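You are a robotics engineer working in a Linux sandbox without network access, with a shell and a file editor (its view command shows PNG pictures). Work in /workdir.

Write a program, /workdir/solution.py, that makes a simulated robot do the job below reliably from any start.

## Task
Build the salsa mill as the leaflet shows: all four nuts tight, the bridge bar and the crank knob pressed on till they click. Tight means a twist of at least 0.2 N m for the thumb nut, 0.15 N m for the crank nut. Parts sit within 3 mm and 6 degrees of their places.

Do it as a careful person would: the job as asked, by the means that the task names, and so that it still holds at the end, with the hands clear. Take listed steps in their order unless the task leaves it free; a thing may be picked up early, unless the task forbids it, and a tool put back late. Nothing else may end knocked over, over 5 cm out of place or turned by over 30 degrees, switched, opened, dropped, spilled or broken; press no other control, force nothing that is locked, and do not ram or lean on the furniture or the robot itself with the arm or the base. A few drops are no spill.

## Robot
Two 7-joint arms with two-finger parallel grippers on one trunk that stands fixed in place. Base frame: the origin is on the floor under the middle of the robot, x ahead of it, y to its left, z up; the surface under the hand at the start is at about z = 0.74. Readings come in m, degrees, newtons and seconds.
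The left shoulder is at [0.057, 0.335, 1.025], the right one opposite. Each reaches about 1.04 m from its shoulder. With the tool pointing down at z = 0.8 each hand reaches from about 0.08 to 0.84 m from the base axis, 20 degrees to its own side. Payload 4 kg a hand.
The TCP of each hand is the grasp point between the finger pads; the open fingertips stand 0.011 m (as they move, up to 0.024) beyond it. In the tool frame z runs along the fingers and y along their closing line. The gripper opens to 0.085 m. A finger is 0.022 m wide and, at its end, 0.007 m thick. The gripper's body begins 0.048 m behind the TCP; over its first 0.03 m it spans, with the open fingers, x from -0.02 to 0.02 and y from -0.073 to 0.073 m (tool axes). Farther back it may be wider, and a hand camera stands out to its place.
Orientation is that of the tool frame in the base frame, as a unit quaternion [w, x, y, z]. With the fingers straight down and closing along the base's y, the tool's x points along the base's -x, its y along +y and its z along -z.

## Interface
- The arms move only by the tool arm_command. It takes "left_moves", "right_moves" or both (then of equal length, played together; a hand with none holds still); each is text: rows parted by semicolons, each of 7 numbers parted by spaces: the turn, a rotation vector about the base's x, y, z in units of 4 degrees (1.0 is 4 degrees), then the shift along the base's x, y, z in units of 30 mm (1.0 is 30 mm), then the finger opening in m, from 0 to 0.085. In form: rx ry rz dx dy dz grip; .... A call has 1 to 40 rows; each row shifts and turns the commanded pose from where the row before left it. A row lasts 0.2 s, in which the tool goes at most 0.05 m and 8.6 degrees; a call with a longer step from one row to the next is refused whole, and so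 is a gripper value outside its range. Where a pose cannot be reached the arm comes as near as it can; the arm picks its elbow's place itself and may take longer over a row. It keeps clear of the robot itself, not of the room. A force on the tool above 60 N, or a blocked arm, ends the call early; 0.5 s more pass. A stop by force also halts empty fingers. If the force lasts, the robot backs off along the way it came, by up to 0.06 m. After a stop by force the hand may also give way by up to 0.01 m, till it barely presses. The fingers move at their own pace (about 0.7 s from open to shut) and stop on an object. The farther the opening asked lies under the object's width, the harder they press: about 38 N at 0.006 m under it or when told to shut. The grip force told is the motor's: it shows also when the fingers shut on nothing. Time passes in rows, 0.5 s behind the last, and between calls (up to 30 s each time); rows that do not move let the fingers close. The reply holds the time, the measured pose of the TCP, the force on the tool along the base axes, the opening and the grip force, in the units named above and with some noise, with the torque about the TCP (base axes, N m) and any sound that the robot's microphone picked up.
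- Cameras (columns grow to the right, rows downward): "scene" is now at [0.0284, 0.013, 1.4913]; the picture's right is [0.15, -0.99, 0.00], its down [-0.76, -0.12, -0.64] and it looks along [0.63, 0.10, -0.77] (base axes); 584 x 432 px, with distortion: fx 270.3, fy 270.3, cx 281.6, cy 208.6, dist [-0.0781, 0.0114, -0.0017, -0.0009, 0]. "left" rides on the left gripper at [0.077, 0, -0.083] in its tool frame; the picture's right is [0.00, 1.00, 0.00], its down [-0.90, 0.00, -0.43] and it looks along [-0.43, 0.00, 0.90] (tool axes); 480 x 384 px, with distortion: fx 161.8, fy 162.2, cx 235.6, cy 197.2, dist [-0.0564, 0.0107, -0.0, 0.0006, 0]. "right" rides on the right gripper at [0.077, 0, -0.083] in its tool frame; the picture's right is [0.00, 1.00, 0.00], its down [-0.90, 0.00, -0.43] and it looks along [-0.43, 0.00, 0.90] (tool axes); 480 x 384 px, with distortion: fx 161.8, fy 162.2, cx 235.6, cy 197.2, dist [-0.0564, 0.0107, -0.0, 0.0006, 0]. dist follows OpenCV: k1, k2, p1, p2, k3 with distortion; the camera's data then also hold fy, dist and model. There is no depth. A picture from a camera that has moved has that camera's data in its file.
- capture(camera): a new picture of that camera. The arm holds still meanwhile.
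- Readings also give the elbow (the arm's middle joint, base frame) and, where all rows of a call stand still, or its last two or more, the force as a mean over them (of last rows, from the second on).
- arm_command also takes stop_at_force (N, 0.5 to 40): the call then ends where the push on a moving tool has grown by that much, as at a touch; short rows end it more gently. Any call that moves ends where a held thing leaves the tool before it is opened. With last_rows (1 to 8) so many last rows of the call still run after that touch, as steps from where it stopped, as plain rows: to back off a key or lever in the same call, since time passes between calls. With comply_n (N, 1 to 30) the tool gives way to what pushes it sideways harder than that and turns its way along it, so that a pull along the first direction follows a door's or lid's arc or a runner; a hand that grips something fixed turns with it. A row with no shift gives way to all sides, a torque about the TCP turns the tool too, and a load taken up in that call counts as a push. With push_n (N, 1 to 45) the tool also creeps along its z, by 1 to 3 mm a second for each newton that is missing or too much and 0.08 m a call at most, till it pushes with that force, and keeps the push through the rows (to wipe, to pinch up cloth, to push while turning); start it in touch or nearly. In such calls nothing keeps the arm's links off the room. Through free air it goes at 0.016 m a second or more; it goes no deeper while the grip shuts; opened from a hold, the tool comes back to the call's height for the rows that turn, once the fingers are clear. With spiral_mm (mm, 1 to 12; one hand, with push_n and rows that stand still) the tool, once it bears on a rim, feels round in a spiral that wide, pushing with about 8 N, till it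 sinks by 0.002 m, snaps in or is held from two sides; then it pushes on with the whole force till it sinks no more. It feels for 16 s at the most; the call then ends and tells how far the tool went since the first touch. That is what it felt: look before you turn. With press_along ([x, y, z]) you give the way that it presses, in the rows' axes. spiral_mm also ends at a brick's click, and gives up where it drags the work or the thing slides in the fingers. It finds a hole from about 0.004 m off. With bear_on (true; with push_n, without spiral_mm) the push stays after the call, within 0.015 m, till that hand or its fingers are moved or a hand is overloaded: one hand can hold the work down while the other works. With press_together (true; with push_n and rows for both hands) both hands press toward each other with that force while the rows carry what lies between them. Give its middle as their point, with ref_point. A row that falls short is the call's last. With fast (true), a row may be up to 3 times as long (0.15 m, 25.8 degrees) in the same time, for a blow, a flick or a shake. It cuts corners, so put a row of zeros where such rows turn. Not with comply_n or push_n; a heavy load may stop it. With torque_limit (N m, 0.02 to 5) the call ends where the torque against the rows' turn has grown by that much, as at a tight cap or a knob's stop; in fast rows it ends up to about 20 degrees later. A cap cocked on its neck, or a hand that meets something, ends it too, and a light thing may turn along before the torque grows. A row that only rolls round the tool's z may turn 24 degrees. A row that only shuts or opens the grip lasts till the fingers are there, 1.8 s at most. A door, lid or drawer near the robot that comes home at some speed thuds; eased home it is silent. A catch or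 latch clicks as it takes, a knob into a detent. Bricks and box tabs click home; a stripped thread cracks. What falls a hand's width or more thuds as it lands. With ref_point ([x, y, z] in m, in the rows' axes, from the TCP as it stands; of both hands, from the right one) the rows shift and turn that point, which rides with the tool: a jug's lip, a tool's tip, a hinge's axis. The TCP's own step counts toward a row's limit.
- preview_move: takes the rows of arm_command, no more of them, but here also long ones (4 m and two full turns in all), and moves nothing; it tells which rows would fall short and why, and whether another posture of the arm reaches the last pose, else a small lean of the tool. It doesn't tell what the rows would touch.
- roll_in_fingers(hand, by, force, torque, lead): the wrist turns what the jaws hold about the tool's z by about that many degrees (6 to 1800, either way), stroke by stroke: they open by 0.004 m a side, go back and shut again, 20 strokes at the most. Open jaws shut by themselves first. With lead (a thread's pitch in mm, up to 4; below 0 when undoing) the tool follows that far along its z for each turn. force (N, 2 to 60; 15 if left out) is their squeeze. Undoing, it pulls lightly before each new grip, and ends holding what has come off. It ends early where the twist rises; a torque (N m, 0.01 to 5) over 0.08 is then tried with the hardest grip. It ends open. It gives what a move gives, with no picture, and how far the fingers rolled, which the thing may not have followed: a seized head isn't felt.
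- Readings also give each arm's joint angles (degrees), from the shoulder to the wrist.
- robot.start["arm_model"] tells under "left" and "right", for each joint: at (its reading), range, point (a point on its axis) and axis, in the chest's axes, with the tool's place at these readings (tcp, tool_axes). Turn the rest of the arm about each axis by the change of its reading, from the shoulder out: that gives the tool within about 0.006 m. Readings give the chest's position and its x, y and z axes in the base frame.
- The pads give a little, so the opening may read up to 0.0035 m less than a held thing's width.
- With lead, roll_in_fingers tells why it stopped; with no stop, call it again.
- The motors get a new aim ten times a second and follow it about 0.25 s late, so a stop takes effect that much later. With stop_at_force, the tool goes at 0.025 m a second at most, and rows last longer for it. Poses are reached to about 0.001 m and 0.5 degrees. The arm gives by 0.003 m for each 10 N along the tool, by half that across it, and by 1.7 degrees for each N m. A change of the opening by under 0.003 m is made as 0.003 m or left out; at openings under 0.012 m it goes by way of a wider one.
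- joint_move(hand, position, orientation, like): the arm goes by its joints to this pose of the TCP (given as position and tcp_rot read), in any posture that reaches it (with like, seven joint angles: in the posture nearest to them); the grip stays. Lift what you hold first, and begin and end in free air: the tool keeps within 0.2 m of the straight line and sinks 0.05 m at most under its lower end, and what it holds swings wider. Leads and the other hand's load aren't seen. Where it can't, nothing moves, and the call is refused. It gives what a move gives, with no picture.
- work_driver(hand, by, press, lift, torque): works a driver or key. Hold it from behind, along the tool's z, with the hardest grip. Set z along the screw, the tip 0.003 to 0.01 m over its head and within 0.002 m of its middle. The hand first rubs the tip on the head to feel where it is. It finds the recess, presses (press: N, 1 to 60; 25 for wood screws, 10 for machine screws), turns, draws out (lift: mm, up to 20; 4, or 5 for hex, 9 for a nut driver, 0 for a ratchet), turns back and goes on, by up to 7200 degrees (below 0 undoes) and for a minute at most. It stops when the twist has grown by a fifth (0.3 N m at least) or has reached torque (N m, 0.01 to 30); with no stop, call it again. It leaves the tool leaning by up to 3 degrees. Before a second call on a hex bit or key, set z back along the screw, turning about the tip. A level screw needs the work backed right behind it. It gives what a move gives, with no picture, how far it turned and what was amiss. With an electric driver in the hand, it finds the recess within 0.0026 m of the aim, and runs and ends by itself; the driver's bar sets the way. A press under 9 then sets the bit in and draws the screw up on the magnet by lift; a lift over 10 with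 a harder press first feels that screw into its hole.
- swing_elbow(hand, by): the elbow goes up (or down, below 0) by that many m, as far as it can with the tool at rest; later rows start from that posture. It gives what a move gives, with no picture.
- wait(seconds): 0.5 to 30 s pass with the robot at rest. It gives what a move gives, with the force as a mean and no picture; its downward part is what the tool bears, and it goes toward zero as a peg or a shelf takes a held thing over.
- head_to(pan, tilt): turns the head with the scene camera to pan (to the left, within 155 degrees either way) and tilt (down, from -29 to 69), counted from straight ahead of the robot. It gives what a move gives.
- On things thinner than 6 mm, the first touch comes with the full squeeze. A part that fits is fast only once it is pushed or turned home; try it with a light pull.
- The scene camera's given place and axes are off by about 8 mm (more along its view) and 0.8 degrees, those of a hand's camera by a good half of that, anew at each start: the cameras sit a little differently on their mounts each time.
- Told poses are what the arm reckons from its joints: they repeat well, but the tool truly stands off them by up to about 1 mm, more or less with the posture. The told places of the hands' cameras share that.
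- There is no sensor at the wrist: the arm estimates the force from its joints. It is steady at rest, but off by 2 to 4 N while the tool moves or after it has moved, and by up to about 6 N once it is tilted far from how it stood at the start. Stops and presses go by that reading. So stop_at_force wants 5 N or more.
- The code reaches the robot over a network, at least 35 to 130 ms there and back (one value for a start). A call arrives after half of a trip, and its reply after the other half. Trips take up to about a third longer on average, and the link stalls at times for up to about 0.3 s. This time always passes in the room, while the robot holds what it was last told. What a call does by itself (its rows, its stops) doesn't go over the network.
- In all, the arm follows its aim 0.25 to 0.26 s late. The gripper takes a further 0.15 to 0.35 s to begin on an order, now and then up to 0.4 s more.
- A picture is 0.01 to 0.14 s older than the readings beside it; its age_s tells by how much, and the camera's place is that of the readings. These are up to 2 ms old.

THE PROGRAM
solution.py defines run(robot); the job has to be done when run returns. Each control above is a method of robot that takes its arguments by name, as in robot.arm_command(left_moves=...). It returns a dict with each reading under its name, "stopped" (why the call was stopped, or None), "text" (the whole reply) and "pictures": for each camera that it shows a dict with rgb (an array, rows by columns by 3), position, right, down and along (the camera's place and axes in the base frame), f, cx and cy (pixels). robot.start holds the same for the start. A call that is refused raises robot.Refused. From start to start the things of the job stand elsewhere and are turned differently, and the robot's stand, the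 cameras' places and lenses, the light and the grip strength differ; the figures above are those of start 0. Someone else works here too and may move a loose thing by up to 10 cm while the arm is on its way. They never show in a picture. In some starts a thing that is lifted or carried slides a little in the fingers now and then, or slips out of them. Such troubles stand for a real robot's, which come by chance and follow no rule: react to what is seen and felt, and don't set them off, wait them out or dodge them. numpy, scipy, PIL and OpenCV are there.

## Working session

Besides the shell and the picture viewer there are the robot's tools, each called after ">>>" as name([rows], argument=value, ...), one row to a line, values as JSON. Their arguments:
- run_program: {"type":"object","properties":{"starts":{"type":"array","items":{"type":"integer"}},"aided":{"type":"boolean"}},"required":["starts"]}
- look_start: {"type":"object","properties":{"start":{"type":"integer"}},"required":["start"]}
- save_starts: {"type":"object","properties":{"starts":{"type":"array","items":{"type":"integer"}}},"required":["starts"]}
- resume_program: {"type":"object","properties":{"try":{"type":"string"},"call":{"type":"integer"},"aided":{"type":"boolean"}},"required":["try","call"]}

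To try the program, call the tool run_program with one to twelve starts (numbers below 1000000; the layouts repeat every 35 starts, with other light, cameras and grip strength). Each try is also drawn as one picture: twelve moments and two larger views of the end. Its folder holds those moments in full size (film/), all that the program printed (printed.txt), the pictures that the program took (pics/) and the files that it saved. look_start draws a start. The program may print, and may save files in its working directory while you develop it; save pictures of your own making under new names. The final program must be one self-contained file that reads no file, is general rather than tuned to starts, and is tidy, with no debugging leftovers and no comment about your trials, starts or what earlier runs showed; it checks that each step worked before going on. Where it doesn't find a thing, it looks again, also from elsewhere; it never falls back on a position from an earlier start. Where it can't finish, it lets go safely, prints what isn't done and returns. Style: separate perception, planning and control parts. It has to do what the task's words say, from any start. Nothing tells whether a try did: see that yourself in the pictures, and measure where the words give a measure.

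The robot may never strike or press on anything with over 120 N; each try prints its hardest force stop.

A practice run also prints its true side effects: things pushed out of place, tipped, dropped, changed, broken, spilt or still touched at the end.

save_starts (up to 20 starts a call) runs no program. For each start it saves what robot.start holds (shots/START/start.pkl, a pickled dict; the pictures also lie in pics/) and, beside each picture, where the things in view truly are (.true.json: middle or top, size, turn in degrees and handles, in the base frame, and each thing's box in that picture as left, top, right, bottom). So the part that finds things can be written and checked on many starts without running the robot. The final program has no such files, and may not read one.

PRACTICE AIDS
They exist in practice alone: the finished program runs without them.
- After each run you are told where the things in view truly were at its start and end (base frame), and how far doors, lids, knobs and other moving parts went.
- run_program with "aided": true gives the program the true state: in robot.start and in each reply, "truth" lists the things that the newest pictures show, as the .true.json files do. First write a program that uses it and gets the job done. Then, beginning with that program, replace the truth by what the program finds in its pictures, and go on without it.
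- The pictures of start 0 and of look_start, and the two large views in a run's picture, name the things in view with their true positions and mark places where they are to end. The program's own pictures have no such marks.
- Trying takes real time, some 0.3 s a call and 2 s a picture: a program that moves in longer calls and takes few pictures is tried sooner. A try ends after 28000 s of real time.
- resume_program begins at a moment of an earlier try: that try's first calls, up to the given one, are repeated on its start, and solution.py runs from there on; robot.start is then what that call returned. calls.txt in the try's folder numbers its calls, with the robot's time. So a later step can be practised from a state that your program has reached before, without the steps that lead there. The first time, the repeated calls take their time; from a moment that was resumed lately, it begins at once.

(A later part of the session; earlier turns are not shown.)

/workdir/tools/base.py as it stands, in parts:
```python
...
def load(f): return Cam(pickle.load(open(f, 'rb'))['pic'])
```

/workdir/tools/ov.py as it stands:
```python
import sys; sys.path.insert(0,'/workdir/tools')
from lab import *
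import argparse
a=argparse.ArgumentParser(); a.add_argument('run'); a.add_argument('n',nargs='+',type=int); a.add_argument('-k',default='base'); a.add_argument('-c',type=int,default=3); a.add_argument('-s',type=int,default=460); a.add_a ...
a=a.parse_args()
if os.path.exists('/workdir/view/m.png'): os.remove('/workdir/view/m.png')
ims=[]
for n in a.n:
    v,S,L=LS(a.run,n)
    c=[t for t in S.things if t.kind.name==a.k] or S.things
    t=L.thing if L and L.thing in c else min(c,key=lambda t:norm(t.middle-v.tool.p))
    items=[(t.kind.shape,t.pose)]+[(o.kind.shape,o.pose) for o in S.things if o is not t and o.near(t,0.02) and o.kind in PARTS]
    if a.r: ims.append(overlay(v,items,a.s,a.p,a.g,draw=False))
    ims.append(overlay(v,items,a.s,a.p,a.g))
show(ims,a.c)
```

```bash
cd /workdir; export OMP_NUM_THREADS=1; python3 tools/ov.py 021_start12 670 676 680 683 -k rotor -r -c 4 -s 400 -p 1.5; grep -E '^#(67[0-6]|68[4-9]|69[0-2]) ' runs/021_start12/trace.txt | cut -c1-330
```

```text
#670 pic r
#671 t=1799 r arm_4 stop=12 p=(583.4 39.5 974.8) F=[-2.0, -0.2, -1.0] Tz=-0.13 w=26.8 q=[40, 55, 40, 39, -45, 98, -90] 
#672 t=1800 r arm_3 stop=12 p=(583.8 40.7 967.8) F=[-1.7, 0.0, -1.2] Tz=-0.13 w=26.8 q=[40, 55, 40, 40, -45, 97, -90] 
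#673 t=1802 r arm_12 stop=10 p=(583.5 39.6 958.0) F=[-1.2, 0.1, 0.2] Tz=-0.03 w=25.9 q=[41, 55, 40, 43, -44, 95, -89] ["stopped in row 7 (right hand): the force on the tool changed by as much as was asked; the commanded pose now lies on the row's line, as far along as the tool got"]
#674 t=1820 r arm_3 push=10 spir=3.0 pres=[0, 0, -1] p=(585.7 40.0 957.3) F=[-1.9, -1.4, 7.7] Tz=-0.26 w=25.9 q=[40, 54, 38, 43, -43, 94, -91] ['the right tool went since the first touch: [0.0021, 0.0006, -0.0005]']
#675 t=1821 r wait1 seco=0.5 p=(585.7 40.1 957.3) F=[-1.8, -1.0, 7.6] Tz=-0.26 w=25.9 q=[40, 54, 38, 43, -43, 94, -91] 
#676 pic r
#684 t=1839 r arm_25  p=(581.8 43.5 984.2) F=[-2.4, 0.6, -1.0] Tz=-0.24 w=25.9 q=[41, 56, 39, 32, -39, 102, -95] 
#685 t=1840 r wait1 seco=0.5 p=(581.8 43.5 984.3) F=[-2.3, 0.6, -0.9] Tz=-0.24 w=25.9 q=[41, 56, 39, 32, -39, 102, -95] 
#686 pic r
#687 t=1842 r arm_4 stop=12 p=(582.1 42.7 973.1) F=[-2.3, 0.6, -1.3] Tz=-0.12 w=25.9 q=[43, 55, 39, 37, -38, 98, -95] 
#688 t=1843 r arm_3 stop=12 p=(580.6 43.9 966.6) F=[-2.0, 0.7, -1.6] Tz=-0.16 w=25.9 q=[43, 56, 39, 38, -38, 97, -94] 
#689 t=1845 r arm_12 stop=10 p=(582.5 43.6 961.0) F=[-1.1, 0.4, 0.6] Tz=-0.25 w=25.9 q=[43, 56, 39, 38, -38, 96, -94] ["stopped in row 6 (right hand): the force on the tool changed by as much as was asked; the commanded pose now lies on the row's line, as far along as the tool got"]
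#690 t=1862 r arm_3 push=10 spir=3.0 pres=[0, 0, -1] p=(582.3 44.6 960.8) F=[-1.2, -1.2, 6.7] Tz=-0.22 w=25.9 q=[42, 56, 36, 38, -36, 96, -95] ['the right tool went since the first touch: [-0.0005, 0.0013, 0.0001]']
#691 t=1863 r wait1 seco=0.5 p=(582.3 44.7 960.8) F=[-1.1, -1.2, 6.5] Tz=-0.22 w=25.9 q=[42, 56, 36, 38, -36, 96, -95] 
#692 pic r
```

View /workdir/view/m.png

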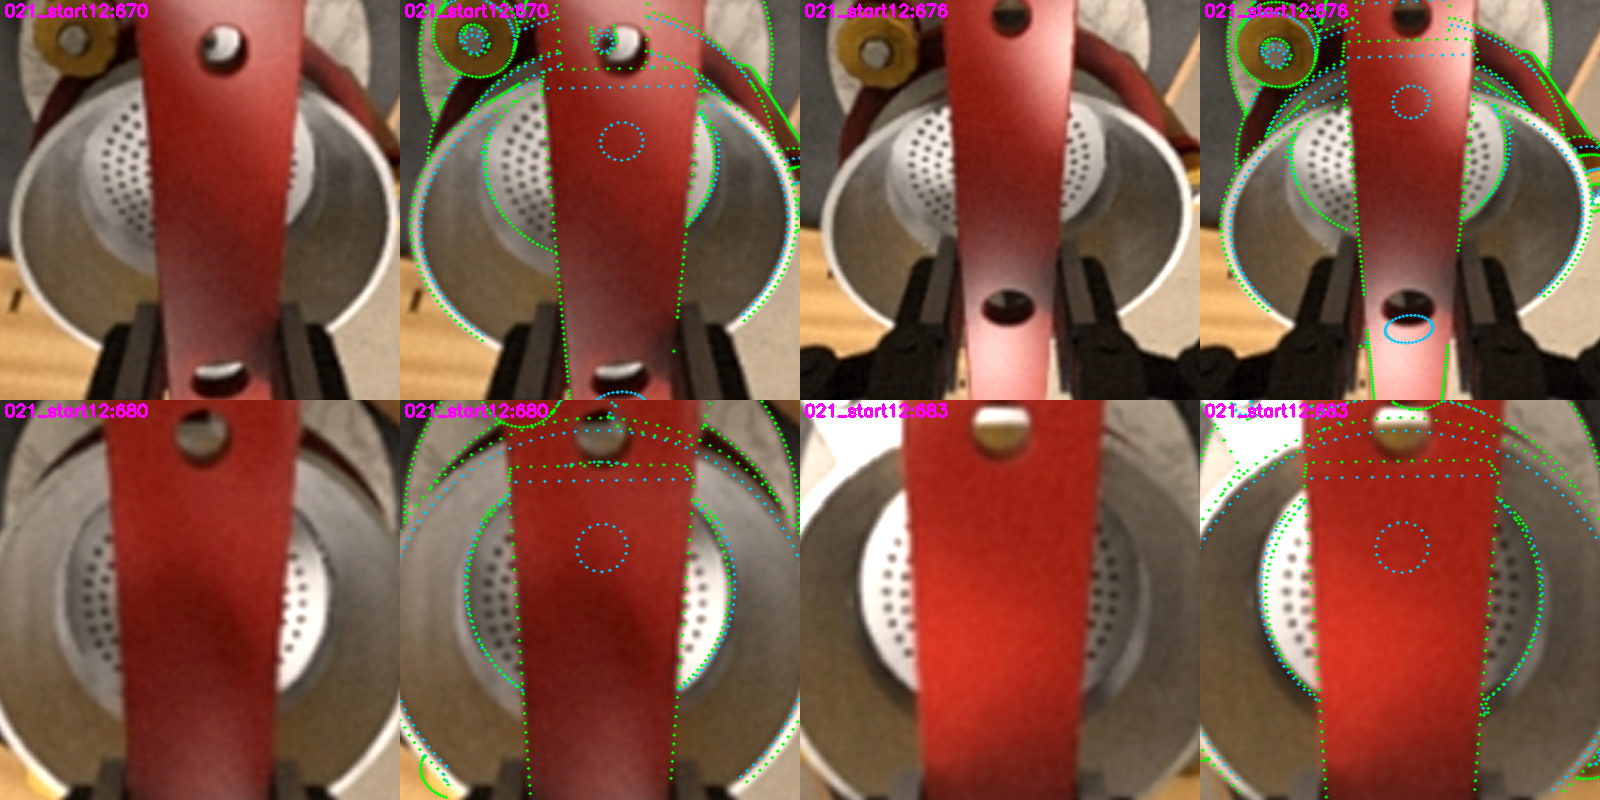

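```bash
cd /workdir; cat > /tmp/tr.py <<'E'
import pickle,sys,glob,numpy as np
run=sys.argv[1]; lo,hi=int(sys.argv[2]),int(sys.argv[3]); names=sys.argv[4:]
M={'bar':'bridge bar','rotor':'paddle rotor','hopper':'hopper','sieve':'sieve disc','spring':'coil spring','crank':'crank arm','base':'mill base','ring':'carrier ring','knob':'crank knob','crank nut':'crank nut'}
first=True
for f in sorted(glob.glob(f'/workdir/runs/{run}/v/*.pkl')):
    n=int(f[-8:-4])
    if not lo<=n<=hi: continue
    d=pickle.load(open(f,'rb')); T={t['name']:t for t in d['truth'] or []}
    if first: print([T[M[k]] for k in names if M[k] in T][:2]); first=False
    s=f'{n}'
    for k in names:
        t=T.get(M[k]); e=[x for x in d['things'] if x[0]==k]
        s+=f' | {k} '
        if t: s+=' '.join(f'{x*1e3:.1f}' for x in t.get('middle',t.get('center',[]))) + f" y{t['yaw']:.0f}"
        if e: s+=' est '+' '.join(f'{x*1e3:.1f}' for x in e[0][1])
    print(s)
E
python3 /tmp/tr.py 021_start12 598 790 rotor bar hopper; cat src/c_models.py | sed -n 20,114p
```

```text
[{'name': 'paddle rotor', 'centre': [0.575, 0.065, 0.943], 'size': [0.09, 0.026, 0.086], 'yaw': -73.0, 'tilt': 0, 'foot_top_z': [0.9, 0.986]}, {'name': 'bridge bar', 'centre': [0.522, -0.123, 0.768], 'size': [0.18, 0.026, 0.008], 'yaw': -96.0, 'tilt': 0, 'foot_top_z': [0.764, 0.772]}]
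598 | rotor  y-73 est 574.4 65.0 900.1 | bar  y-96 est 529.2 -113.9 762.6 | hopper  y-73 est 573.5 64.8 848.5
608 | rotor  y-73 est 574.0 64.7 855.4 | bar  y-96 est 529.2 -113.9 762.6 | hopper  y-73 est 573.6 64.9 848.4
611 | rotor  y-73 est 574.0 64.7 855.4 | bar  y-96 est 529.2 -113.9 762.6 | hopper  y-73 est 573.6 64.9 848.4
616 | rotor  y-73 est 574.2 64.8 855.5 | bar  y-96 est 529.2 -113.9 762.6 | hopper  y-73 est 573.4 64.8 848.5
619 | rotor  y-73 est 574.2 64.8 855.5 | bar  y-96 est 529.2 -113.9 762.6 | hopper  y-73 est 573.4 64.8 848.5
623 | rotor  y-73 est 574.2 64.8 855.5 | bar  y-96 est 529.2 -113.9 762.6 | hopper  y-73 est 573.4 64.8 848.5
630 | rotor  y-73 est 574.2 64.8 855.5 | bar  y-96 est 529.2 -113.9 762.6 | hopper  y-73 est 573.4 64.8 848.5
633 | rotor  y-73 est 574.2 64.8 855.5 | bar  y-96 est 529.2 -113.9 762.6 | hopper  y-73 est 573.4 64.8 848.5
643 | rotor  y-74 est 574.8 65.0 855.4 | bar  y-96 est 529.2 -113.9 762.6 | hopper  y-73 est 573.8 65.1 848.4
646 | rotor  y-74 est 574.8 65.0 855.4 | bar  y-96 est 529.2 -113.9 762.6 | hopper  y-73 est 573.8 65.1 848.4
652 | rotor  y-74 est 575.1 65.2 855.3 | bar  y-96 est 529.2 -113.9 762.6 | hopper  y-73 est 573.5 65.1 848.3
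655 | rotor  y-74 est 575.1 65.2 855.3 | bar  y-96 est 529.2 -113.9 762.6 | hopper  y-73 est 573.5 65.1 848.3
659 | rotor  y-74 est 575.1 65.2 855.3 | bar  y-96 est 521.9 -111.2 759.9 | hopper  y-73 est 573.5 65.1 848.3
666 | rotor  y-74 est 575.1 65.2 855.3 | bar  y-96 est 521.6 -107.2 799.2 | hopper  y-73 est 573.5 65.1 848.3
670 | rotor  y-74 est 575.1 65.2 855.3 | bar  y-73 est 572.6 65.5 963.1 | hopper  y-73 est 573.5 65.1 848.3
676 | rotor  y-77 est 575.1 64.8 855.3 | bar  y-75 est 576.9 65.2 934.7 | hopper  y-73 est 573.5 64.6 848.3
680 | rotor  y-77 est 575.1 64.8 855.3 | bar  y-60 est 562.1 84.6 979.1 | hopper  y-73 est 573.5 64.6 848.3
683 | rotor  y-77 est 575.1 64.8 855.3 | bar  y80 est 569.2 43.4 978.8 | hopper  y-73 est 573.5 64.6 848.3
686 | rotor  y-77 est 574.9 66.5 855.6 | bar  y-72 est 572.6 66.6 962.9 | hopper  y-73 est 573.3 66.3 848.6
692 | rotor  y-78 est 574.6 66.2 855.4 | bar  y-74 est 574.0 67.4 940.0 | hopper  y-73 est 573.0 66.0 848.4
696 | rotor  y-78 est 574.6 66.2 855.4 | bar  y-60 est 562.8 83.8 980.3 | hopper  y-73 est 573.0 66.0 848.4
699 | rotor  y-78 est 574.6 66.2 855.4 | bar  y80 est 569.5 44.4 979.4 | hopper  y-73 est 573.0 66.0 848.4
702 | rotor  y-78 est 574.7 66.4 855.5 | bar  y107 est 572.8 67.3 963.8 | hopper  y-73 est 573.1 66.3 848.5
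708 | rotor  y-79 est 574.7 67.1 855.3 | bar  y109 est 573.6 66.3 940.1 | hopper  y-73 est 573.1 66.9 848.3
712 | rotor  y-79 est 574.7 67.1 855.3 | bar  y100 est 576.7 47.8 978.6 | hopper  y-73 est 573.1 66.9 848.3
715 | rotor  y-79 est 574.7 67.1 855.3 | bar  y-40 est 558.0 80.1 978.5 | hopper  y-73 est 573.1 66.9 848.3
718 | rotor  y-79 est 574.8 66.7 855.4 | bar  y-31 est 667.5 -122.1 784.9 | hopper  y-73 est 573.2 66.5 848.4
727 | rotor  y-79 est 574.8 66.7 855.4 | bar  y-31 est 668.1 -122.4 763.2 | hopper  y-73 est 573.2 66.5 848.4
730 | rotor  y-79 est 574.8 66.7 855.4 | bar  y-31 est 668.1 -122.4 763.2 | hopper  y-73 est 573.2 66.5 848.4
734 | rotor  y-79 est 574.8 66.7 855.4 | bar  y-31 est 670.1 -123.4 751.0 | hopper  y-73 est 573.2 66.5 848.4
741 | rotor  y-79 est 574.8 66.7 855.4 | bar  y-31 est 671.1 -124.3 788.0 | hopper  y-73 est 573.2 66.5 848.4
744 | rotor  y-79 est 574.8 66.7 855.4 | bar  y107 est 573.3 67.6 963.6 | hopper  y-73 est 573.2 66.5 848.4
750 | rotor  y-79 est 574.9 66.9 855.5 | bar  y107 est 572.3 66.4 937.8 | hopper  y-73 est 573.3 66.7 848.5
754 | rotor  y-79 est 574.9 66.9 855.5 | bar  y100 est 577.8 45.0 977.0 | hopper  y-73 est 573.3 66.7 848.5
757 | rotor  y-79 est 574.9 66.9 855.5 | bar  y-40 est 557.2 80.7 976.9 | hopper  y-73 est 573.3 66.7 848.5
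760 | rotor  y-79 est 574.8 66.5 855.7 | bar  y107 est 573.2 66.2 963.3 | hopper  y-73 est 573.3 66.4 848.7
766 | rotor  y-79 est 574.8 67.1 855.5 | bar  y106 est 572.2 67.4 939.0 | hopper  y-73 est 573.3 66.9 848.5
770 | rotor  y-79 est 574.8 67.1 855.5 | bar  y100 est 577.3 45.5 976.7 | hopper  y-73 est 573.3 66.9 848.5
773 | rotor  y-79 est 574.8 67.1 855.5 | bar  y-40 est 556.6 80.9 977.7 | hopper  y-73 est 573.3 66.9 848.5
776 | rotor  y-79 est 575.0 66.7 855.3 | bar  y107 est 572.2 65.5 963.8 | hopper  y-73 est 573.4 66.5 848.3
782 | rotor  y-79 est 574.6 66.8 855.6 | bar  y107 est 571.8 65.1 939.3 | hopper  y-73 est 573.1 66.6 848.6
786 | rotor  y-79 est 574.6 66.8 855.6 | bar  y100 est 577.1 45.4 978.7 | hopper  y-73 est 573.1 66.6 848.6
789 | rotor  y-79 est 574.6 66.8 855.6 | bar  y-40 est 556.3 79.2 977.9 | hopper  y-73 est 573.1 66.6 848.6
    """A sort of thing.

    period: the turn about its z that leaves it alike; 0 if it is round.
    rests: the ways it can lie, as tilt and azimuth of the direction in it that then points up; usual ones first.
    roundish: seen from above it is so nearly round that its yaw takes a search of its own.
    either_end: it is alike upside down.
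    """

    def __init__(self, name, tone, shape, period=0, rests=(0,), count=1, roundish=False, either_end=False):
        self.name, self.tone, self.shape, self.period, self.count = name, tone, shape, period, count
        self.roundish, self.either_end = roundish, either_end
        rests = [rest if isinstance(rest, tuple) else (rest, 0) for rest in rests]
        self.rests = [turn(UP, about) @ turn(Y_AXIS, tilt) @ UP for tilt, about in rests]


def nut_shape(bore, head):
    return Shape([Lathe([(bore, 0), (8, 0), (8, 6), (head, 6), (head, 16), (bore, 16)])], step=1.2)


def board_shape(middle, fittings):
    """A board with its pegs and blocks, in the frame of the part that lies 12 mm above it on those blocks."""
    return Shape([Box((*middle, -18), (310, 340, 12)), *fittings], step=6)


BASE = Kind("base", "white", Shape([
    Lathe([(0, 0), (97, 0), (100, 3.5), (100, 19.5), (0, 19.5)]), tube(39.3, 42.5, 19.5, 23.5),
    *[pin(4, 19.5, 148, at, 1.2) for at in RODS]], step=3), period=120, roundish=True)
BOWL = Kind("bowl", "white", Shape([
    Lathe([(0, 0), (36, 0), (50, 30), (50, 58), (46.4, 58), (46.4, 30), (31, 6), (0, 6)])], step=3), rests=(0, 65, 180))
LEG = Kind("leg", "brown", Shape([tube(4.7, 10.8, 0, 100)]), rests=(0, 90), count=3, either_end=True)
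RING = Kind("ring", "red", Shape([
    Lathe([(55, 0), (71, 0), (71, 8), (57, 8), (55, 6)]), *[tube(5, 12.6, 0, 8, at) for at in RODS],
    *[Box((x, y, 12), (6, 5, 8)) for x in (-67, 67) for y in (-10, 10)]], step=2.5),
    period=360, roundish=True)
THUMB_NUT = Kind("thumb nut", "brass", nut_shape(4.4, 12.5), rests=(0, 90, 180), count=3)
HOPPER = Kind("hopper", "steel", Shape([
    Lathe([(43.6, 0), (52, 0), (54, 3), (54, 20), (61, 20), (61, 23), (57, 24), (67.6, 60), (64.5, 60), (51.2, 20),
           (51.2, 4), (43.6, 4)]),
    *[Box((x, 0, 58.5), (25, 23.6, 3)) for x in (-77.5, 77.5)], *[pin(3, 60, 74, (x, 0), 1) for x in (-80, 80)],
    *[Box((x, 0, 23), (14, 10, 5)) for x in (-64, 64)]], step=3),
    period=180, rests=(0, (70, 90), (168, 90)), roundish=True)
SIEVE = Kind("sieve", "white", Shape([pin(49.3, 0, 3), pin(7.7, 3, 26, chamfer=1.5)], step=2.5), rests=(0, 152))
ROTOR = Kind("rotor", "yellow", Shape([
    Lathe([(9.3, 0), (13, 0), (13, 30), (0, 30), (0, 26), (9.3, 26)]), pin(6.2, 30, 66), Box((0, 0, 70), (8, 8, 8)),
    pin(2.4, 74, 86, chamfer=0.7),
    *[Box((28 * side, 0, 8.6), (34, 25.8, 2.6), turn(X_AXIS, 32 * side)) for side in (-1, 1)]]),
    period=180, rests=(0, (90, 90)))
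SPRING = Kind("spring", "steel", Shape([tube(7.4, 9.8, 0, 22)], step=1.2), rests=(0, 90), either_end=True)
BAR = Kind("bar", "red", Shape([Box((0, 0, 4), (180, 26, 8))],
                               [pin(7.5, 0, 8), *[pin(3.7, 0, 8, (x, 0)) for x in (-80, 80)]]),
           period=180, rests=(0, (90, 90)), either_end=True)
CRANK = Kind("crank", "white", Shape([Box((32, 0, 4), (86, 22, 8)), pin(3.7, 8, 32, (64, 0), 1)],
                                     [Box((0, 0, 4), (9.3, 9.3, 8))], step=1.5),
             period=360, rests=(0, (99, 90), (99, -90), 162))
KNOB = Kind("knob", "red", Shape([
    Lathe([(4.5, 0), (10.3, 0), (10.8, 23), (14, 33), (14, 38), (8.5, 44), (0, 44), (0, 26), (4.5, 26)])], step=1.5),
    rests=(83.6, 0, 180))
CRANK_NUT = Kind("crank nut", "black", nut_shape(3.6, 13.2), rests=(0, 90, 180))
PARTS = [BASE, RING, BAR, HOPPER, BOWL, SIEVE, CRANK, LEG, ROTOR, KNOB, THUMB_NUT, CRANK_NUT, SPRING]

LEAFLET = Kind("leaflet", "white", Shape([Box((77, 0, 131), (4, 424, 302), turn(Y_AXIS, 30))], step=8), period=360)
BOARDS = {
    RING: Kind("ring's board", "wood", board_shape((51, -57), [
        *[pin(3, -12, 6, (x, -191)) for x in (-75, -15, 45)], *[pin(3, -12, 18, (175, y)) for y in (-41, 19, 79)],
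        *[Box(63 * heading(angle) - 6 * UP, (15, 15, 12)) for angle in (30, 150, 270)]]), period=360),
    BAR: Kind("bar's board", "wood", board_shape((60, 144), [
        pin(5, -12, 6, (46, 60)), pin(7, -12, 6, (161, 125)), pin(3, -12, 6, (180, 280)), pin(3, -12, 6, (180, 220)),
        *[Box((x, 0, -6), (12, 34, 12)) for x in (-47, 47, 135, 175)]]), period=360),
}
STORED_BESIDE = {RING: {LEG: [(175, y, -12) for y in (-41, 19, 79)]}, BAR: {CRANK: [(122, 0, 0)]}}


def tip_depth(opening):
    """How far the fingertips stand beyond the TCP; the fingers swing on links."""
    link = 57 * MM
    return 24.3 * MM - link + np.sqrt(link ** 2 - (opening / 2 - 6 * MM) ** 2)


def hand_boxes(opening):
    """The gripper with its camera and wrist as boxes in the tool frame; the two pads come first."""
    half, tip = opening / 2 / MM, tip_depth(opening) / MM
    pads, links = [], []
    for side in (-1, 1):
        pads.append(Box((0, side * (half + 3.6), tip - 19), (22, 7.2, 38)))
        links.append(Box((0, side * (half + 10), tip - 23), (22, 6.5, 36)))
        links.append(Box((0, side * (half + 16), tip - 47.5), (28, 30, 13)))
        for (y0, z0), (y1, z1), width in (((half + 27, tip - 50), (57 + half / 5, -62 - half * 0.6), 36),
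                                          ((half + 7, tip - 44), (13, -68), 39)):
            slant = turn(X_AXIS, np.degrees(np.arctan2(z1 - z0, side * (y1 - y0))))
            links.append(Box((0, side * (y0 + y1) / 2, (z0 + z1) / 2),
                             (width, np.hypot(y1 - y0, z1 - z0) + 10, 13), slant))
    body = [Box((0, 0, -60), (40, 58, 24)), Box((0, 0, -85), (40, 112, 30)), Box((0, 0, -130), (76, 76, 64)),
            Box((-44, 0, -102), (29, 36, 41)), Box((53, 0, -153), (40, 98, 30)), Box((0, 0, -250), (84, 84, 180)),
            Box((70, 0, -104), (56, 30, 44))]
    return pads + links + body
```

```bash
cd /workdir; cat src/h_scene.py
```

```text
# ======================================================================================
# Perception: the scene
# ======================================================================================

class Load:
    """A thing between the fingers: its pose in the tool's frame, and the point of it that they pinch."""

    def __init__(self, thing, tool, grasp):
        hold = tool.inverse() @ thing.pose
        self.hold = hold.shifted(-Y_AXIS * hold.apply(grasp.pinched)[1])
        self.thing, self.width, self.pinched = thing, grasp.width, grasp.pinched

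    @property
    def grasp(self):
        return Grasp(self.hold.inverse(), self.pinched, self.width)

    def measure(self, view, known):
        """Finds the thing in the hand, where it may have slid or swung; tells whether it is there."""
        shape, pose = self.thing.kind.shape, view.tool @ self.hold
        closing, others = view.tool.R[:, 1], blockers(Thing(self.thing.kind, pose), known)
        axes = upright((0, 0, 0), azimuth(closing) - 90).R
        prior = looseness((0.6 * MM, 0.7 * MM), 2.5 * MM, (2.5, 5), 2.5, axes)

        def fit(slide, swing):
            seed = pose.turned(turn(closing, swing), pose.apply(self.pinched)).raised(-slide * MM)
            found, score = refine(shape, seed, [view], prior, others, (2.5, 1.5, 1, 0.6), self.pinched)
            return score - 0.04 * bool(slide or swing) - 0.001 * (abs(slide) + abs(swing)), found

        fits = [fit(slide, 0) for slide in (0, -5, 5, 10, 16, 23)]
        if max(score for score, _ in fits) < 0.55 or self.thing.kind is KNOB:  # a swung knob looks much the same
            fits += [fit(slide, swing) for slide in (0, 7, 15) for swing in (-45, -28, -13, 13, 28, 45)]
        score, found = max(fits, key=lambda fit: fit[0])
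        note("in hand", self.thing.kind.name, round(score, 2), len(fits), mm(found.apply(self.pinched) - pose.apply(self.pinched), 1), np.degrees(rotvec_of(found.R @ pose.R.T) @ axes).round(1))  #DEV
        if score < 0.3:
            return False
        self.hold, self.thing.pose = view.tool.inverse() @ found, found
        return True


class Scene:
    """What is known of the table and the things on it."""

    def __init__(self):
        self.things, self.ruled_out = [], []
        self.low, self.high = np.array([0.24, -0.74, TABLE_Z]), np.array([1.08, 0.82, TABLE_Z + 0.128])

    def of(self, kind):
        return [thing for thing in self.things if thing.kind is kind]

    def loose(self, kind=None):
        return [thing for thing in self.things if thing.kind in PARTS and thing.kind is not BASE
                and thing.host is None and kind in (None, thing.kind)]

    def carried_by(self, thing):
        """A thing and all that is built onto it."""
        return [thing] + [part for other in self.things if other.host is thing for part in self.carried_by(other)]

    def besides(self, thing):
        left_out = self.carried_by(thing)
        return [other for other in self.things if other not in left_out]

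    def shift(self, thing, pose):
        change = pose @ thing.pose.inverse()
        change.R = spin(rotvec_of(change.R))
        for part in self.carried_by(thing):
            part.pose = change @ part.pose

    def take_stock(self, views):
        """Finds the table's edges, the leaflet, the boards and the parts in views of the whole table."""
        search = Search(views, self.low, self.high)
        self.low[0], self.low[1], self.high[1] = search.layers.table_bounds()
        search.low, search.high = self.low + [0.33, 0, 0], self.high
        search.known += self.leaflet_in(search)
        search.low, expected = self.low, {}
        for kind in PARTS:
            found = search.find(kind, kind.count, expected.get(kind, ()))
            board = self.board_under(found[0], views, search.known) if found and kind in BOARDS else None
            if board:
                search.known.append(board)
                expected.update({stored: [board.pose @ Pose(np.array(place) * MM) for place in places]
                                 for stored, places in STORED_BESIDE[kind].items()})
        self.things = search.known

    @staticmethod
    def leaflet_in(search):
        """The leaflet that stands at the back of the table, in a list that is empty if it is not to be seen."""
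        seeds = [pose.shifted(pose.R[:, 1] * side) for side in (0, -0.03, 0.03)
                 for pose in search.guesses(LEAFLET, [UP], TABLE_Z, 2, range(-30, 31, 3))]
        fits = [Thing(LEAFLET, *refine(LEAFLET.shape, seed, search.views, looseness(0.01, 0.5 * MM, 0.3, 3),
                                       blurs=(3, 2, 1))) for seed in seeds]
        note("leaflet", [(round(fit.score, 2), mm(fit.pose.p), round(fit.pose.yaw)) for fit in fits])  #DEV
        return sorted((fit for fit in fits if fit.score > 0.4), key=lambda fit: -fit.score)[:1]

    @staticmethod
    def board_under(part, views, known):
        """The board on whose blocks the ring or the bar lies; it also tells which way round the part is."""
        kind, fits = BOARDS[part.kind], []
        for yaw in range(0, 360, 120 if part.kind is RING else 180):
            board = Thing(kind, upright([*part.pose.p[:2], BOARD_Z + 0.012], part.pose.yaw + yaw))
            board.pose, board.score = refine(kind.shape, board.pose, best_views(board, views, 6),
                                             looseness(4 * MM, 0.1 * MM, 0.02, 2), blockers(board, known), (3, 2, 1))
            fits.append((board.score, yaw, board))
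        score, yaw, board = max(fits)
        note("board", part.kind.name, round(score, 2), yaw, mm(board.pose.p), round(board.pose.yaw))  #DEV
        if score < 0.25:
            return None
        part.pose = part.pose @ upright((0, 0, 0), yaw)
        return board

    def search_near(self, views, point, distance, without=None):
        """A search round a point; by the mill it also covers what may lie on the mill."""
        low, high = np.maximum(point - distance, self.low), np.minimum(point + distance, self.high)
        low[2], high[2] = TABLE_Z, TABLE_Z + 0.3
        return Search(views, low, np.maximum(high, low + 0.04), self.besides(without), self.ruled_out)

    def top_near(self, point):
        """The highest level that something near a point may have come to rest on."""
        tops = [part.cloud[:, 2].max() for base in self.of(BASE) if norm((base.pose.p - point)[:2]) < 0.25
                for part in self.carried_by(base)]
        return max(tops + [BOARD_Z + 0.025])

    def confirm(self, thing, views):
        """Finds a loose thing again in close views, at or near its place; tells whether it is there."""
        search = self.search_near(views, thing.middle, 0.11 + thing.kind.shape.radius, thing)
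        highest = max(thing.cloud[:, 2].min() + 0.01, BOARD_Z + 0.014)
        found = search.find(thing.kind, expected=[thing.pose], highest=highest)
        if found:
            pose = found[0].pose
            if thing.kind.period:
                turns = np.arange(0, 360, thing.kind.period)
                pose = min((pose @ upright((0, 0, 0), yaw) for yaw in turns), key=lambda p: turn_between(p, thing.pose))
            self.shift(thing, pose)
        return bool(found)

    def is_still_there(self, thing, view):
        """Checks a thing's pose in one more view, and sharpens it."""
        pose, score = refine(thing.kind.shape, thing.pose, [view], looseness(2 * MM, 0.7 * MM, 1, 2),
                             blockers(thing, self.besides(thing)))
        note("still there", thing.kind.name, round(score, 2), mm(pose.p - thing.pose.p, 1), round(turn_between(pose, thing.pose), 1))  #DEV
        if score < 0.38 or norm(pose.apply(thing.kind.shape.middle) - thing.middle) > 4 * MM:
            return False
        self.shift(thing, pose)
        return True

    def sits_at(self, thing, goal, views):
        """Whether a thing shows at a goal better than it does caught somewhere above it."""
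        shape, others = thing.kind.shape, blockers(thing, self.besides(thing))
        pose, score = refine(shape, goal, views, looseness(1.5 * MM, 1.5 * MM, 2, 3), others, (2.5, 1.5, 1, 0.6))
        rivals = [refine(shape, goal.raised(rise * MM), views, looseness(2 * MM, 4 * MM, 8, 8), others, (3, 2, 1, 0.6))
                  for rise in (5, 12, 22)]
        note("sits", thing.kind.name, round(score, 2), mm(pose.p - goal.p, 1), round(turn_between(pose, goal), 1), [(round(s, 2), mm(p.p - goal.p)) for p, s in rivals])  #DEV
        if score < max(0.35, *(rival - 0.05 for _, rival in rivals)):
            return False
        thing.pose = pose
        return True

    def nut_is_down(self, nut, goal, views):
        """Measures how high a nut stands on its thread; tells whether it is down at its goal."""
        fits = [refine(nut.kind.shape, goal.raised(rise * MM), views, looseness(1 * MM, 2 * MM, 1, 1),
                       blockers(nut, self.besides(nut))) for rise in (0, 3, 6)]
        nut.pose, score = max(fits, key=lambda fit: fit[1])
        note("nut", round(score, 2), mm(nut.pose.p - goal.p, 1))  #DEV
        return score > 0.35 and nut.pose.p[2] - goal.p[2] < 2 * MM

    def refresh_neighbours(self, thing, views):
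        """Sharpens the poses of the loose things next to one, as far as the views show them well."""
        for other in self.loose():
            if other is not thing and other.near(thing, 0.05):
                fit = fit_thing(other.kind, other.pose, views, self.besides(other))
                if fit.score > 0.6:
                    other.pose = fit.pose

    @property
    def base(self):
        return self.of(BASE)[0]

    def mill_shape(self):
        return Assembly([(part.kind.shape, part.pose) for part in self.carried_by(self.base)])

    def follow_mill(self, views, seed=None):
        """Fits the mill as a whole, standing on the table; tells whether it is about where it was thought to be."""
        base = self.base
        seed = seed or upright([*base.pose.p[:2], TABLE_Z], base.pose.yaw)
        others = [(thing.kind.shape, thing.pose) for thing in self.loose() if thing.near(base, 0.15)]
        pose, score = refine(self.mill_shape(), seed, views, looseness(3 * MM, 0.5 * MM, 0.001, 2), others, (3, 2, 1, 0.6))
        note("  mill", round(score, 2), mm(pose.p - base.pose.p, 1), round(wrap(pose.yaw - base.pose.yaw), 1), mm(pose.p, 1))  #DEV
        if score > 0.36:
            self.shift(base, pose)
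        return score > 0.36

    def find_mill(self, views):
        """Finds the mill again after it has been shifted and turned."""
        base, shape = self.base, self.mill_shape()
        search = self.search_near(views, base.middle, 0.23, base)
        places = [base.pose] + search.guesses(BASE, [UP], TABLE_Z + 2 * MM, 2)
        seeds = [upright([*place.p[:2], TABLE_Z], base.pose.yaw + yaw) for place in places for yaw in range(-60, 60, 4)]
        return self.follow_mill(views, max(seeds, key=lambda seed: backing(shape, seed, views[:2], ())))

    def follow_part(self, part, views):
        """Fits a part of the mill within the play that its seat leaves it; rotor and crank may have turned far."""
        turnable = part.kind in (ROTOR, CRANK)
        prior, others = looseness(0.6 * MM, 0.01 * MM, 0.01, 3 if turnable else 0.5), blockers(part, self.things)

        def fit(angle):
            found, score = refine(part.kind.shape, part.pose.turned(turn(UP, angle)), views, prior, others,
                                  (2.5, 1.5, 1, 0.6), pivot=np.zeros(3))
            return score - 0.03 * bool(angle), found

        angles = (0, -6, 6, -13, 13, -22, 22) if turnable and len(views) > 1 else (0,)
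        score, pose = max(map(fit, angles), key=lambda fit: fit[0])
        note("  part", part.kind.name, round(score, 2), mm(pose.p - part.pose.p, 1), round(wrap(pose.yaw - part.pose.yaw), 1), round(pose.tilt, 1))  #DEV
        if score > 0.5 and norm(pose.p - part.pose.p) < 3 * MM:
            self.shift(part, pose if part.kind is CRANK else Pose(pose.p, part.pose.R))
            part.pose = pose

    def follow_seat(self, host, views):
        """Fits the mill, and then those of its parts that may have moved on it under or beside a host."""
        if not self.follow_mill(views):
            return False
        for part in self.carried_by(self.base):
            if part.kind in (ROTOR, CRANK) or part is host and part.kind in (HOPPER, SIEVE):
                self.follow_part(part, views)
        return True

    def stray(self, hopper, views):
        """How far the hopper stands off the base's axis."""
        mill, places = self.carried_by(self.base), []
        for parts in ([hopper, *self.of(BAR)], [part for part in mill if part not in self.carried_by(hopper)]):
            others = [(other.kind.shape, other.pose) for other in mill if other not in parts]
            places.append(refine(Assembly([(part.kind.shape, part.pose) for part in parts]), parts[0].pose, views,
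                                 looseness(2 * MM, 0.3 * MM, 0.001, 1), others, (2.5, 1.5, 1, 0.6))[0].p)
        self.shift(hopper, hopper.pose.shifted((places[0] - hopper.pose.p) * [1, 1, 0]))
        return (places[0] - places[1]) * [1, 1, 0]

    def build_in(self, thing, host, goal):
        """Notes that a thing sits on a host: where it was seen, but at the goal's height and as upright."""
        seen = min(alike_poses(thing), key=lambda pose: pose.tilt)
        thing.pose, thing.host = seen.turned(shortest_turn(seen.axis, goal.axis)).raised(goal.p[2] - seen.p[2]), host
```

```bash
cd /workdir; sed -i "s/t.get('middle',t.get('center',\[\]))/t['centre']/; s/x\*1e3:.1f}' for x in t\['centre'\]/x*1e3:.0f}' for x in t['centre']/; s/y{t\['yaw'\]:.0f}/y{t['yaw']:.0f} t{t['tilt']}/" /tmp/tr.py; python3 /tmp/tr.py 021_start12 640 790 rotor bar hopper sieve | cut -c1-260 | awk 'NR>1 && (/^(643|646|670|676|686|692|702|708|744|750|760|766|776|782)/)'; grep -n "def seat_on" -A22 src/n_plan.py; grep -n "class Seat" -A32 src/*.py | cut -d- -f3- | head -50
```

```text
643 | rotor 575 65 898 y-74 t0 est 574.8 65.0 855.4 | bar 522 -123 768 y-96 t0 est 529.2 -113.9 762.6 | hopper 573 65 885 y-73 t0 est 573.8 65.1 848.4 | sieve 574 65 865 y-79 t0 est 574.4 65.3 852.4
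646 | rotor 575 65 898 y-74 t0 est 574.8 65.0 855.4 | bar 522 -123 768 y-96 t0 est 529.2 -113.9 762.6 | hopper 573 65 885 y-73 t0 est 573.8 65.1 848.4 | sieve 574 65 865 y-79 t0 est 574.4 65.3 852.4
670 | rotor 575 65 898 y-74 t0 est 575.1 65.2 855.3 | bar 578 51 969 y-73 t5 est 572.6 65.5 963.1 | hopper 573 65 885 y-73 t0 est 573.5 65.1 848.3 | sieve 574 65 865 y-79 t0 est 574.1 65.3 852.3
676 | rotor 574 69 898 y-77 t1 est 575.1 64.8 855.3 | bar 582 50 942 y-75 t8 est 576.9 65.2 934.7 | hopper 573 66 885 y-73 t0 est 573.5 64.6 848.3 | sieve 574 68 865 y-79 t0 est 574.1 64.8 852.3
686 | rotor 574 68 898 y-77 t0 est 574.9 66.5 855.6 | bar 578 51 968 y-72 t3 est 572.6 66.6 962.9 | hopper 573 66 885 y-73 t0 est 573.3 66.3 848.6 | sieve 574 68 865 y-79 t0 est 573.9 66.5 852.7
692 | rotor 573 68 898 y-78 t1 est 574.6 66.2 855.4 | bar 579 53 945 y-74 t3 est 574.0 67.4 940.0 | hopper 573 66 885 y-73 t0 est 573.0 66.0 848.4 | sieve 573 67 865 y-79 t0 est 573.6 66.2 852.4
702 | rotor 573 68 898 y-78 t0 est 574.7 66.4 855.5 | bar 568 81 969 y107 t3 est 572.8 67.3 963.8 | hopper 573 66 885 y-73 t0 est 573.1 66.3 848.5 | sieve 573 67 865 y-79 t0 est 573.8 66.5 852.5
708 | rotor 574 67 898 y-79 t1 est 574.7 67.1 855.3 | bar 569 79 945 y109 t5 est 573.6 66.3 940.1 | hopper 573 66 885 y-73 t0 est 573.1 66.9 848.3 | sieve 573 68 865 y-79 t0 est 573.7 67.1 852.3
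744 | rotor 573 67 898 y-79 t0 est 574.8 66.7 855.4 | bar 570 78 970 y107 t3 est 573.3 67.6 963.6 | hopper 573 66 885 y-73 t0 est 573.2 66.5 848.4 | sieve 573 68 865 y-79 t0 est 573.8 66.7 852.4
750 | rotor 574 66 898 y-79 t0 est 574.9 66.9 855.5 | bar 568 77 944 y107 t4 est 572.3 66.4 937.8 | hopper 573 66 885 y-73 t0 est 573.3 66.7 848.5 | sieve 574 66 865 y-79 t0 est 573.9 66.9 852.5
760 | rotor 574 66 898 y-79 t0 est 574.8 66.5 855.7 | bar 570 76 969 y107 t3 est 573.2 66.2 963.3 | hopper 573 66 885 y-73 t0 est 573.3 66.4 848.7 | sieve 574 66 865 y-79 t0 est 573.9 66.6 852.7
766 | rotor 573 66 898 y-79 t1 est 574.8 67.1 855.5 | bar 569 77 945 y106 t3 est 572.2 67.4 939.0 | hopper 573 66 885 y-73 t0 est 573.3 66.9 848.5 | sieve 574 66 865 y-79 t0 est 573.9 67.1 852.5
776 | rotor 574 66 898 y-79 t0 est 575.0 66.7 855.3 | bar 569 76 969 y107 t2 est 572.2 65.5 963.8 | hopper 573 66 885 y-73 t0 est 573.4 66.5 848.3 | sieve 574 66 865 y-79 t0 est 574.1 66.7 852.3
782 | rotor 574 65 898 y-79 t1 est 574.6 66.8 855.6 | bar 569 75 945 y107 t2 est 571.8 65.1 939.3 | hopper 573 66 885 y-73 t0 est 573.1 66.6 848.6 | sieve 574 66 865 y-79 t0 est 573.7 66.8 852.6
33:def seat_on(host, z, engage, slack, at=(0, 0), yaws=range(0, 360, 15)):
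34-    """A seat on a part of the mill, from measures in millimetres."""
35-    return Seat(host, [upright(np.r_[at, z] * MM, yaw) for yaw in yaws], engage * MM, slack * MM)
36-
37-
38-def misplacement(thing, goal):
39-    """How far a thing is from a goal; up to 1 it counts as being there."""
40-    def error(pose):
41-        angle = turn_between(pose, goal) if thing.kind.period else angle_between(pose.axis, goal.axis)
42-        offset = (pose.p - goal.p) / MM
43-        return max(norm(offset[:2]) / 3.5, abs(offset[2]) / 4.5, angle / (10 if thing.kind.shape.radius < 0.06 else 5))
44-    return min(map(error, alike_poses(thing)))
45-
46-
47-class Transfer:
48-    """A plan to grasp a thing, which stands at `start`, with an arm and to set it down at an offset of a seat."""
49-
50-    def __init__(self, arm, thing, start, grasp, seat, offset):
51-        self.arm, self.thing, self.start, self.grasp, self.seat, self.offset = arm, thing, start, grasp, seat, offset
52-        self.opening = self.cost = None
53-
54-    def resembles(self, other):
55-        mine, theirs = self.start @ self.grasp.tool, other.start @ other.grasp.tool
src/n_plan.py:13:class Seat:
    """Where a thing is to be set down: at one of these offsets from a host, or from the origin if there is none.

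    It meets the host `engage` above the seat, and slides home by itself from `slack` above it.
    """

    def __init__(self, host, offsets, engage=0.0, slack=3 * MM):
        self.host, self.offsets, self.engage, self.slack = host, offsets, engage, slack

    def goal(self, offset):
        return self.host.pose @ offset if self.host else offset

    def nearest_goal(self, thing):
        """Of the poses that count as seated, the one most like the thing's."""
        return min(map(self.goal, self.offsets), key=lambda goal: misplacement(thing, goal))

    def is_near(self, thing):
        return norm(thing.pose.p - self.nearest_goal(thing).p) < 0.01


def seat_on(host, z, engage, slack, at=(0, 0), yaws=range(0, 360, 15)):
    """A seat on a part of the mill, from measures in millimetres."""
    return Seat(host, [upright(np.r_[at, z] * MM, yaw) for yaw in yaws], engage * MM, slack * MM)


def misplacement(thing, goal):
    """How far a thing is from a goal; up to 1 it counts as being there."""
    def error(pose):
        angle = turn_between(pose, goal) if thing.kind.period else angle_between(pose.axis, goal.axis)
        offset = (pose.p - goal.p) / MM
        return max(norm(offset[:2]) / 3.5, abs(offset[2]) / 4.5, angle / (10 if thing.kind.shape.radius < 0.06 else 5))
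    return min(map(error, alike_poses(thing)))
```

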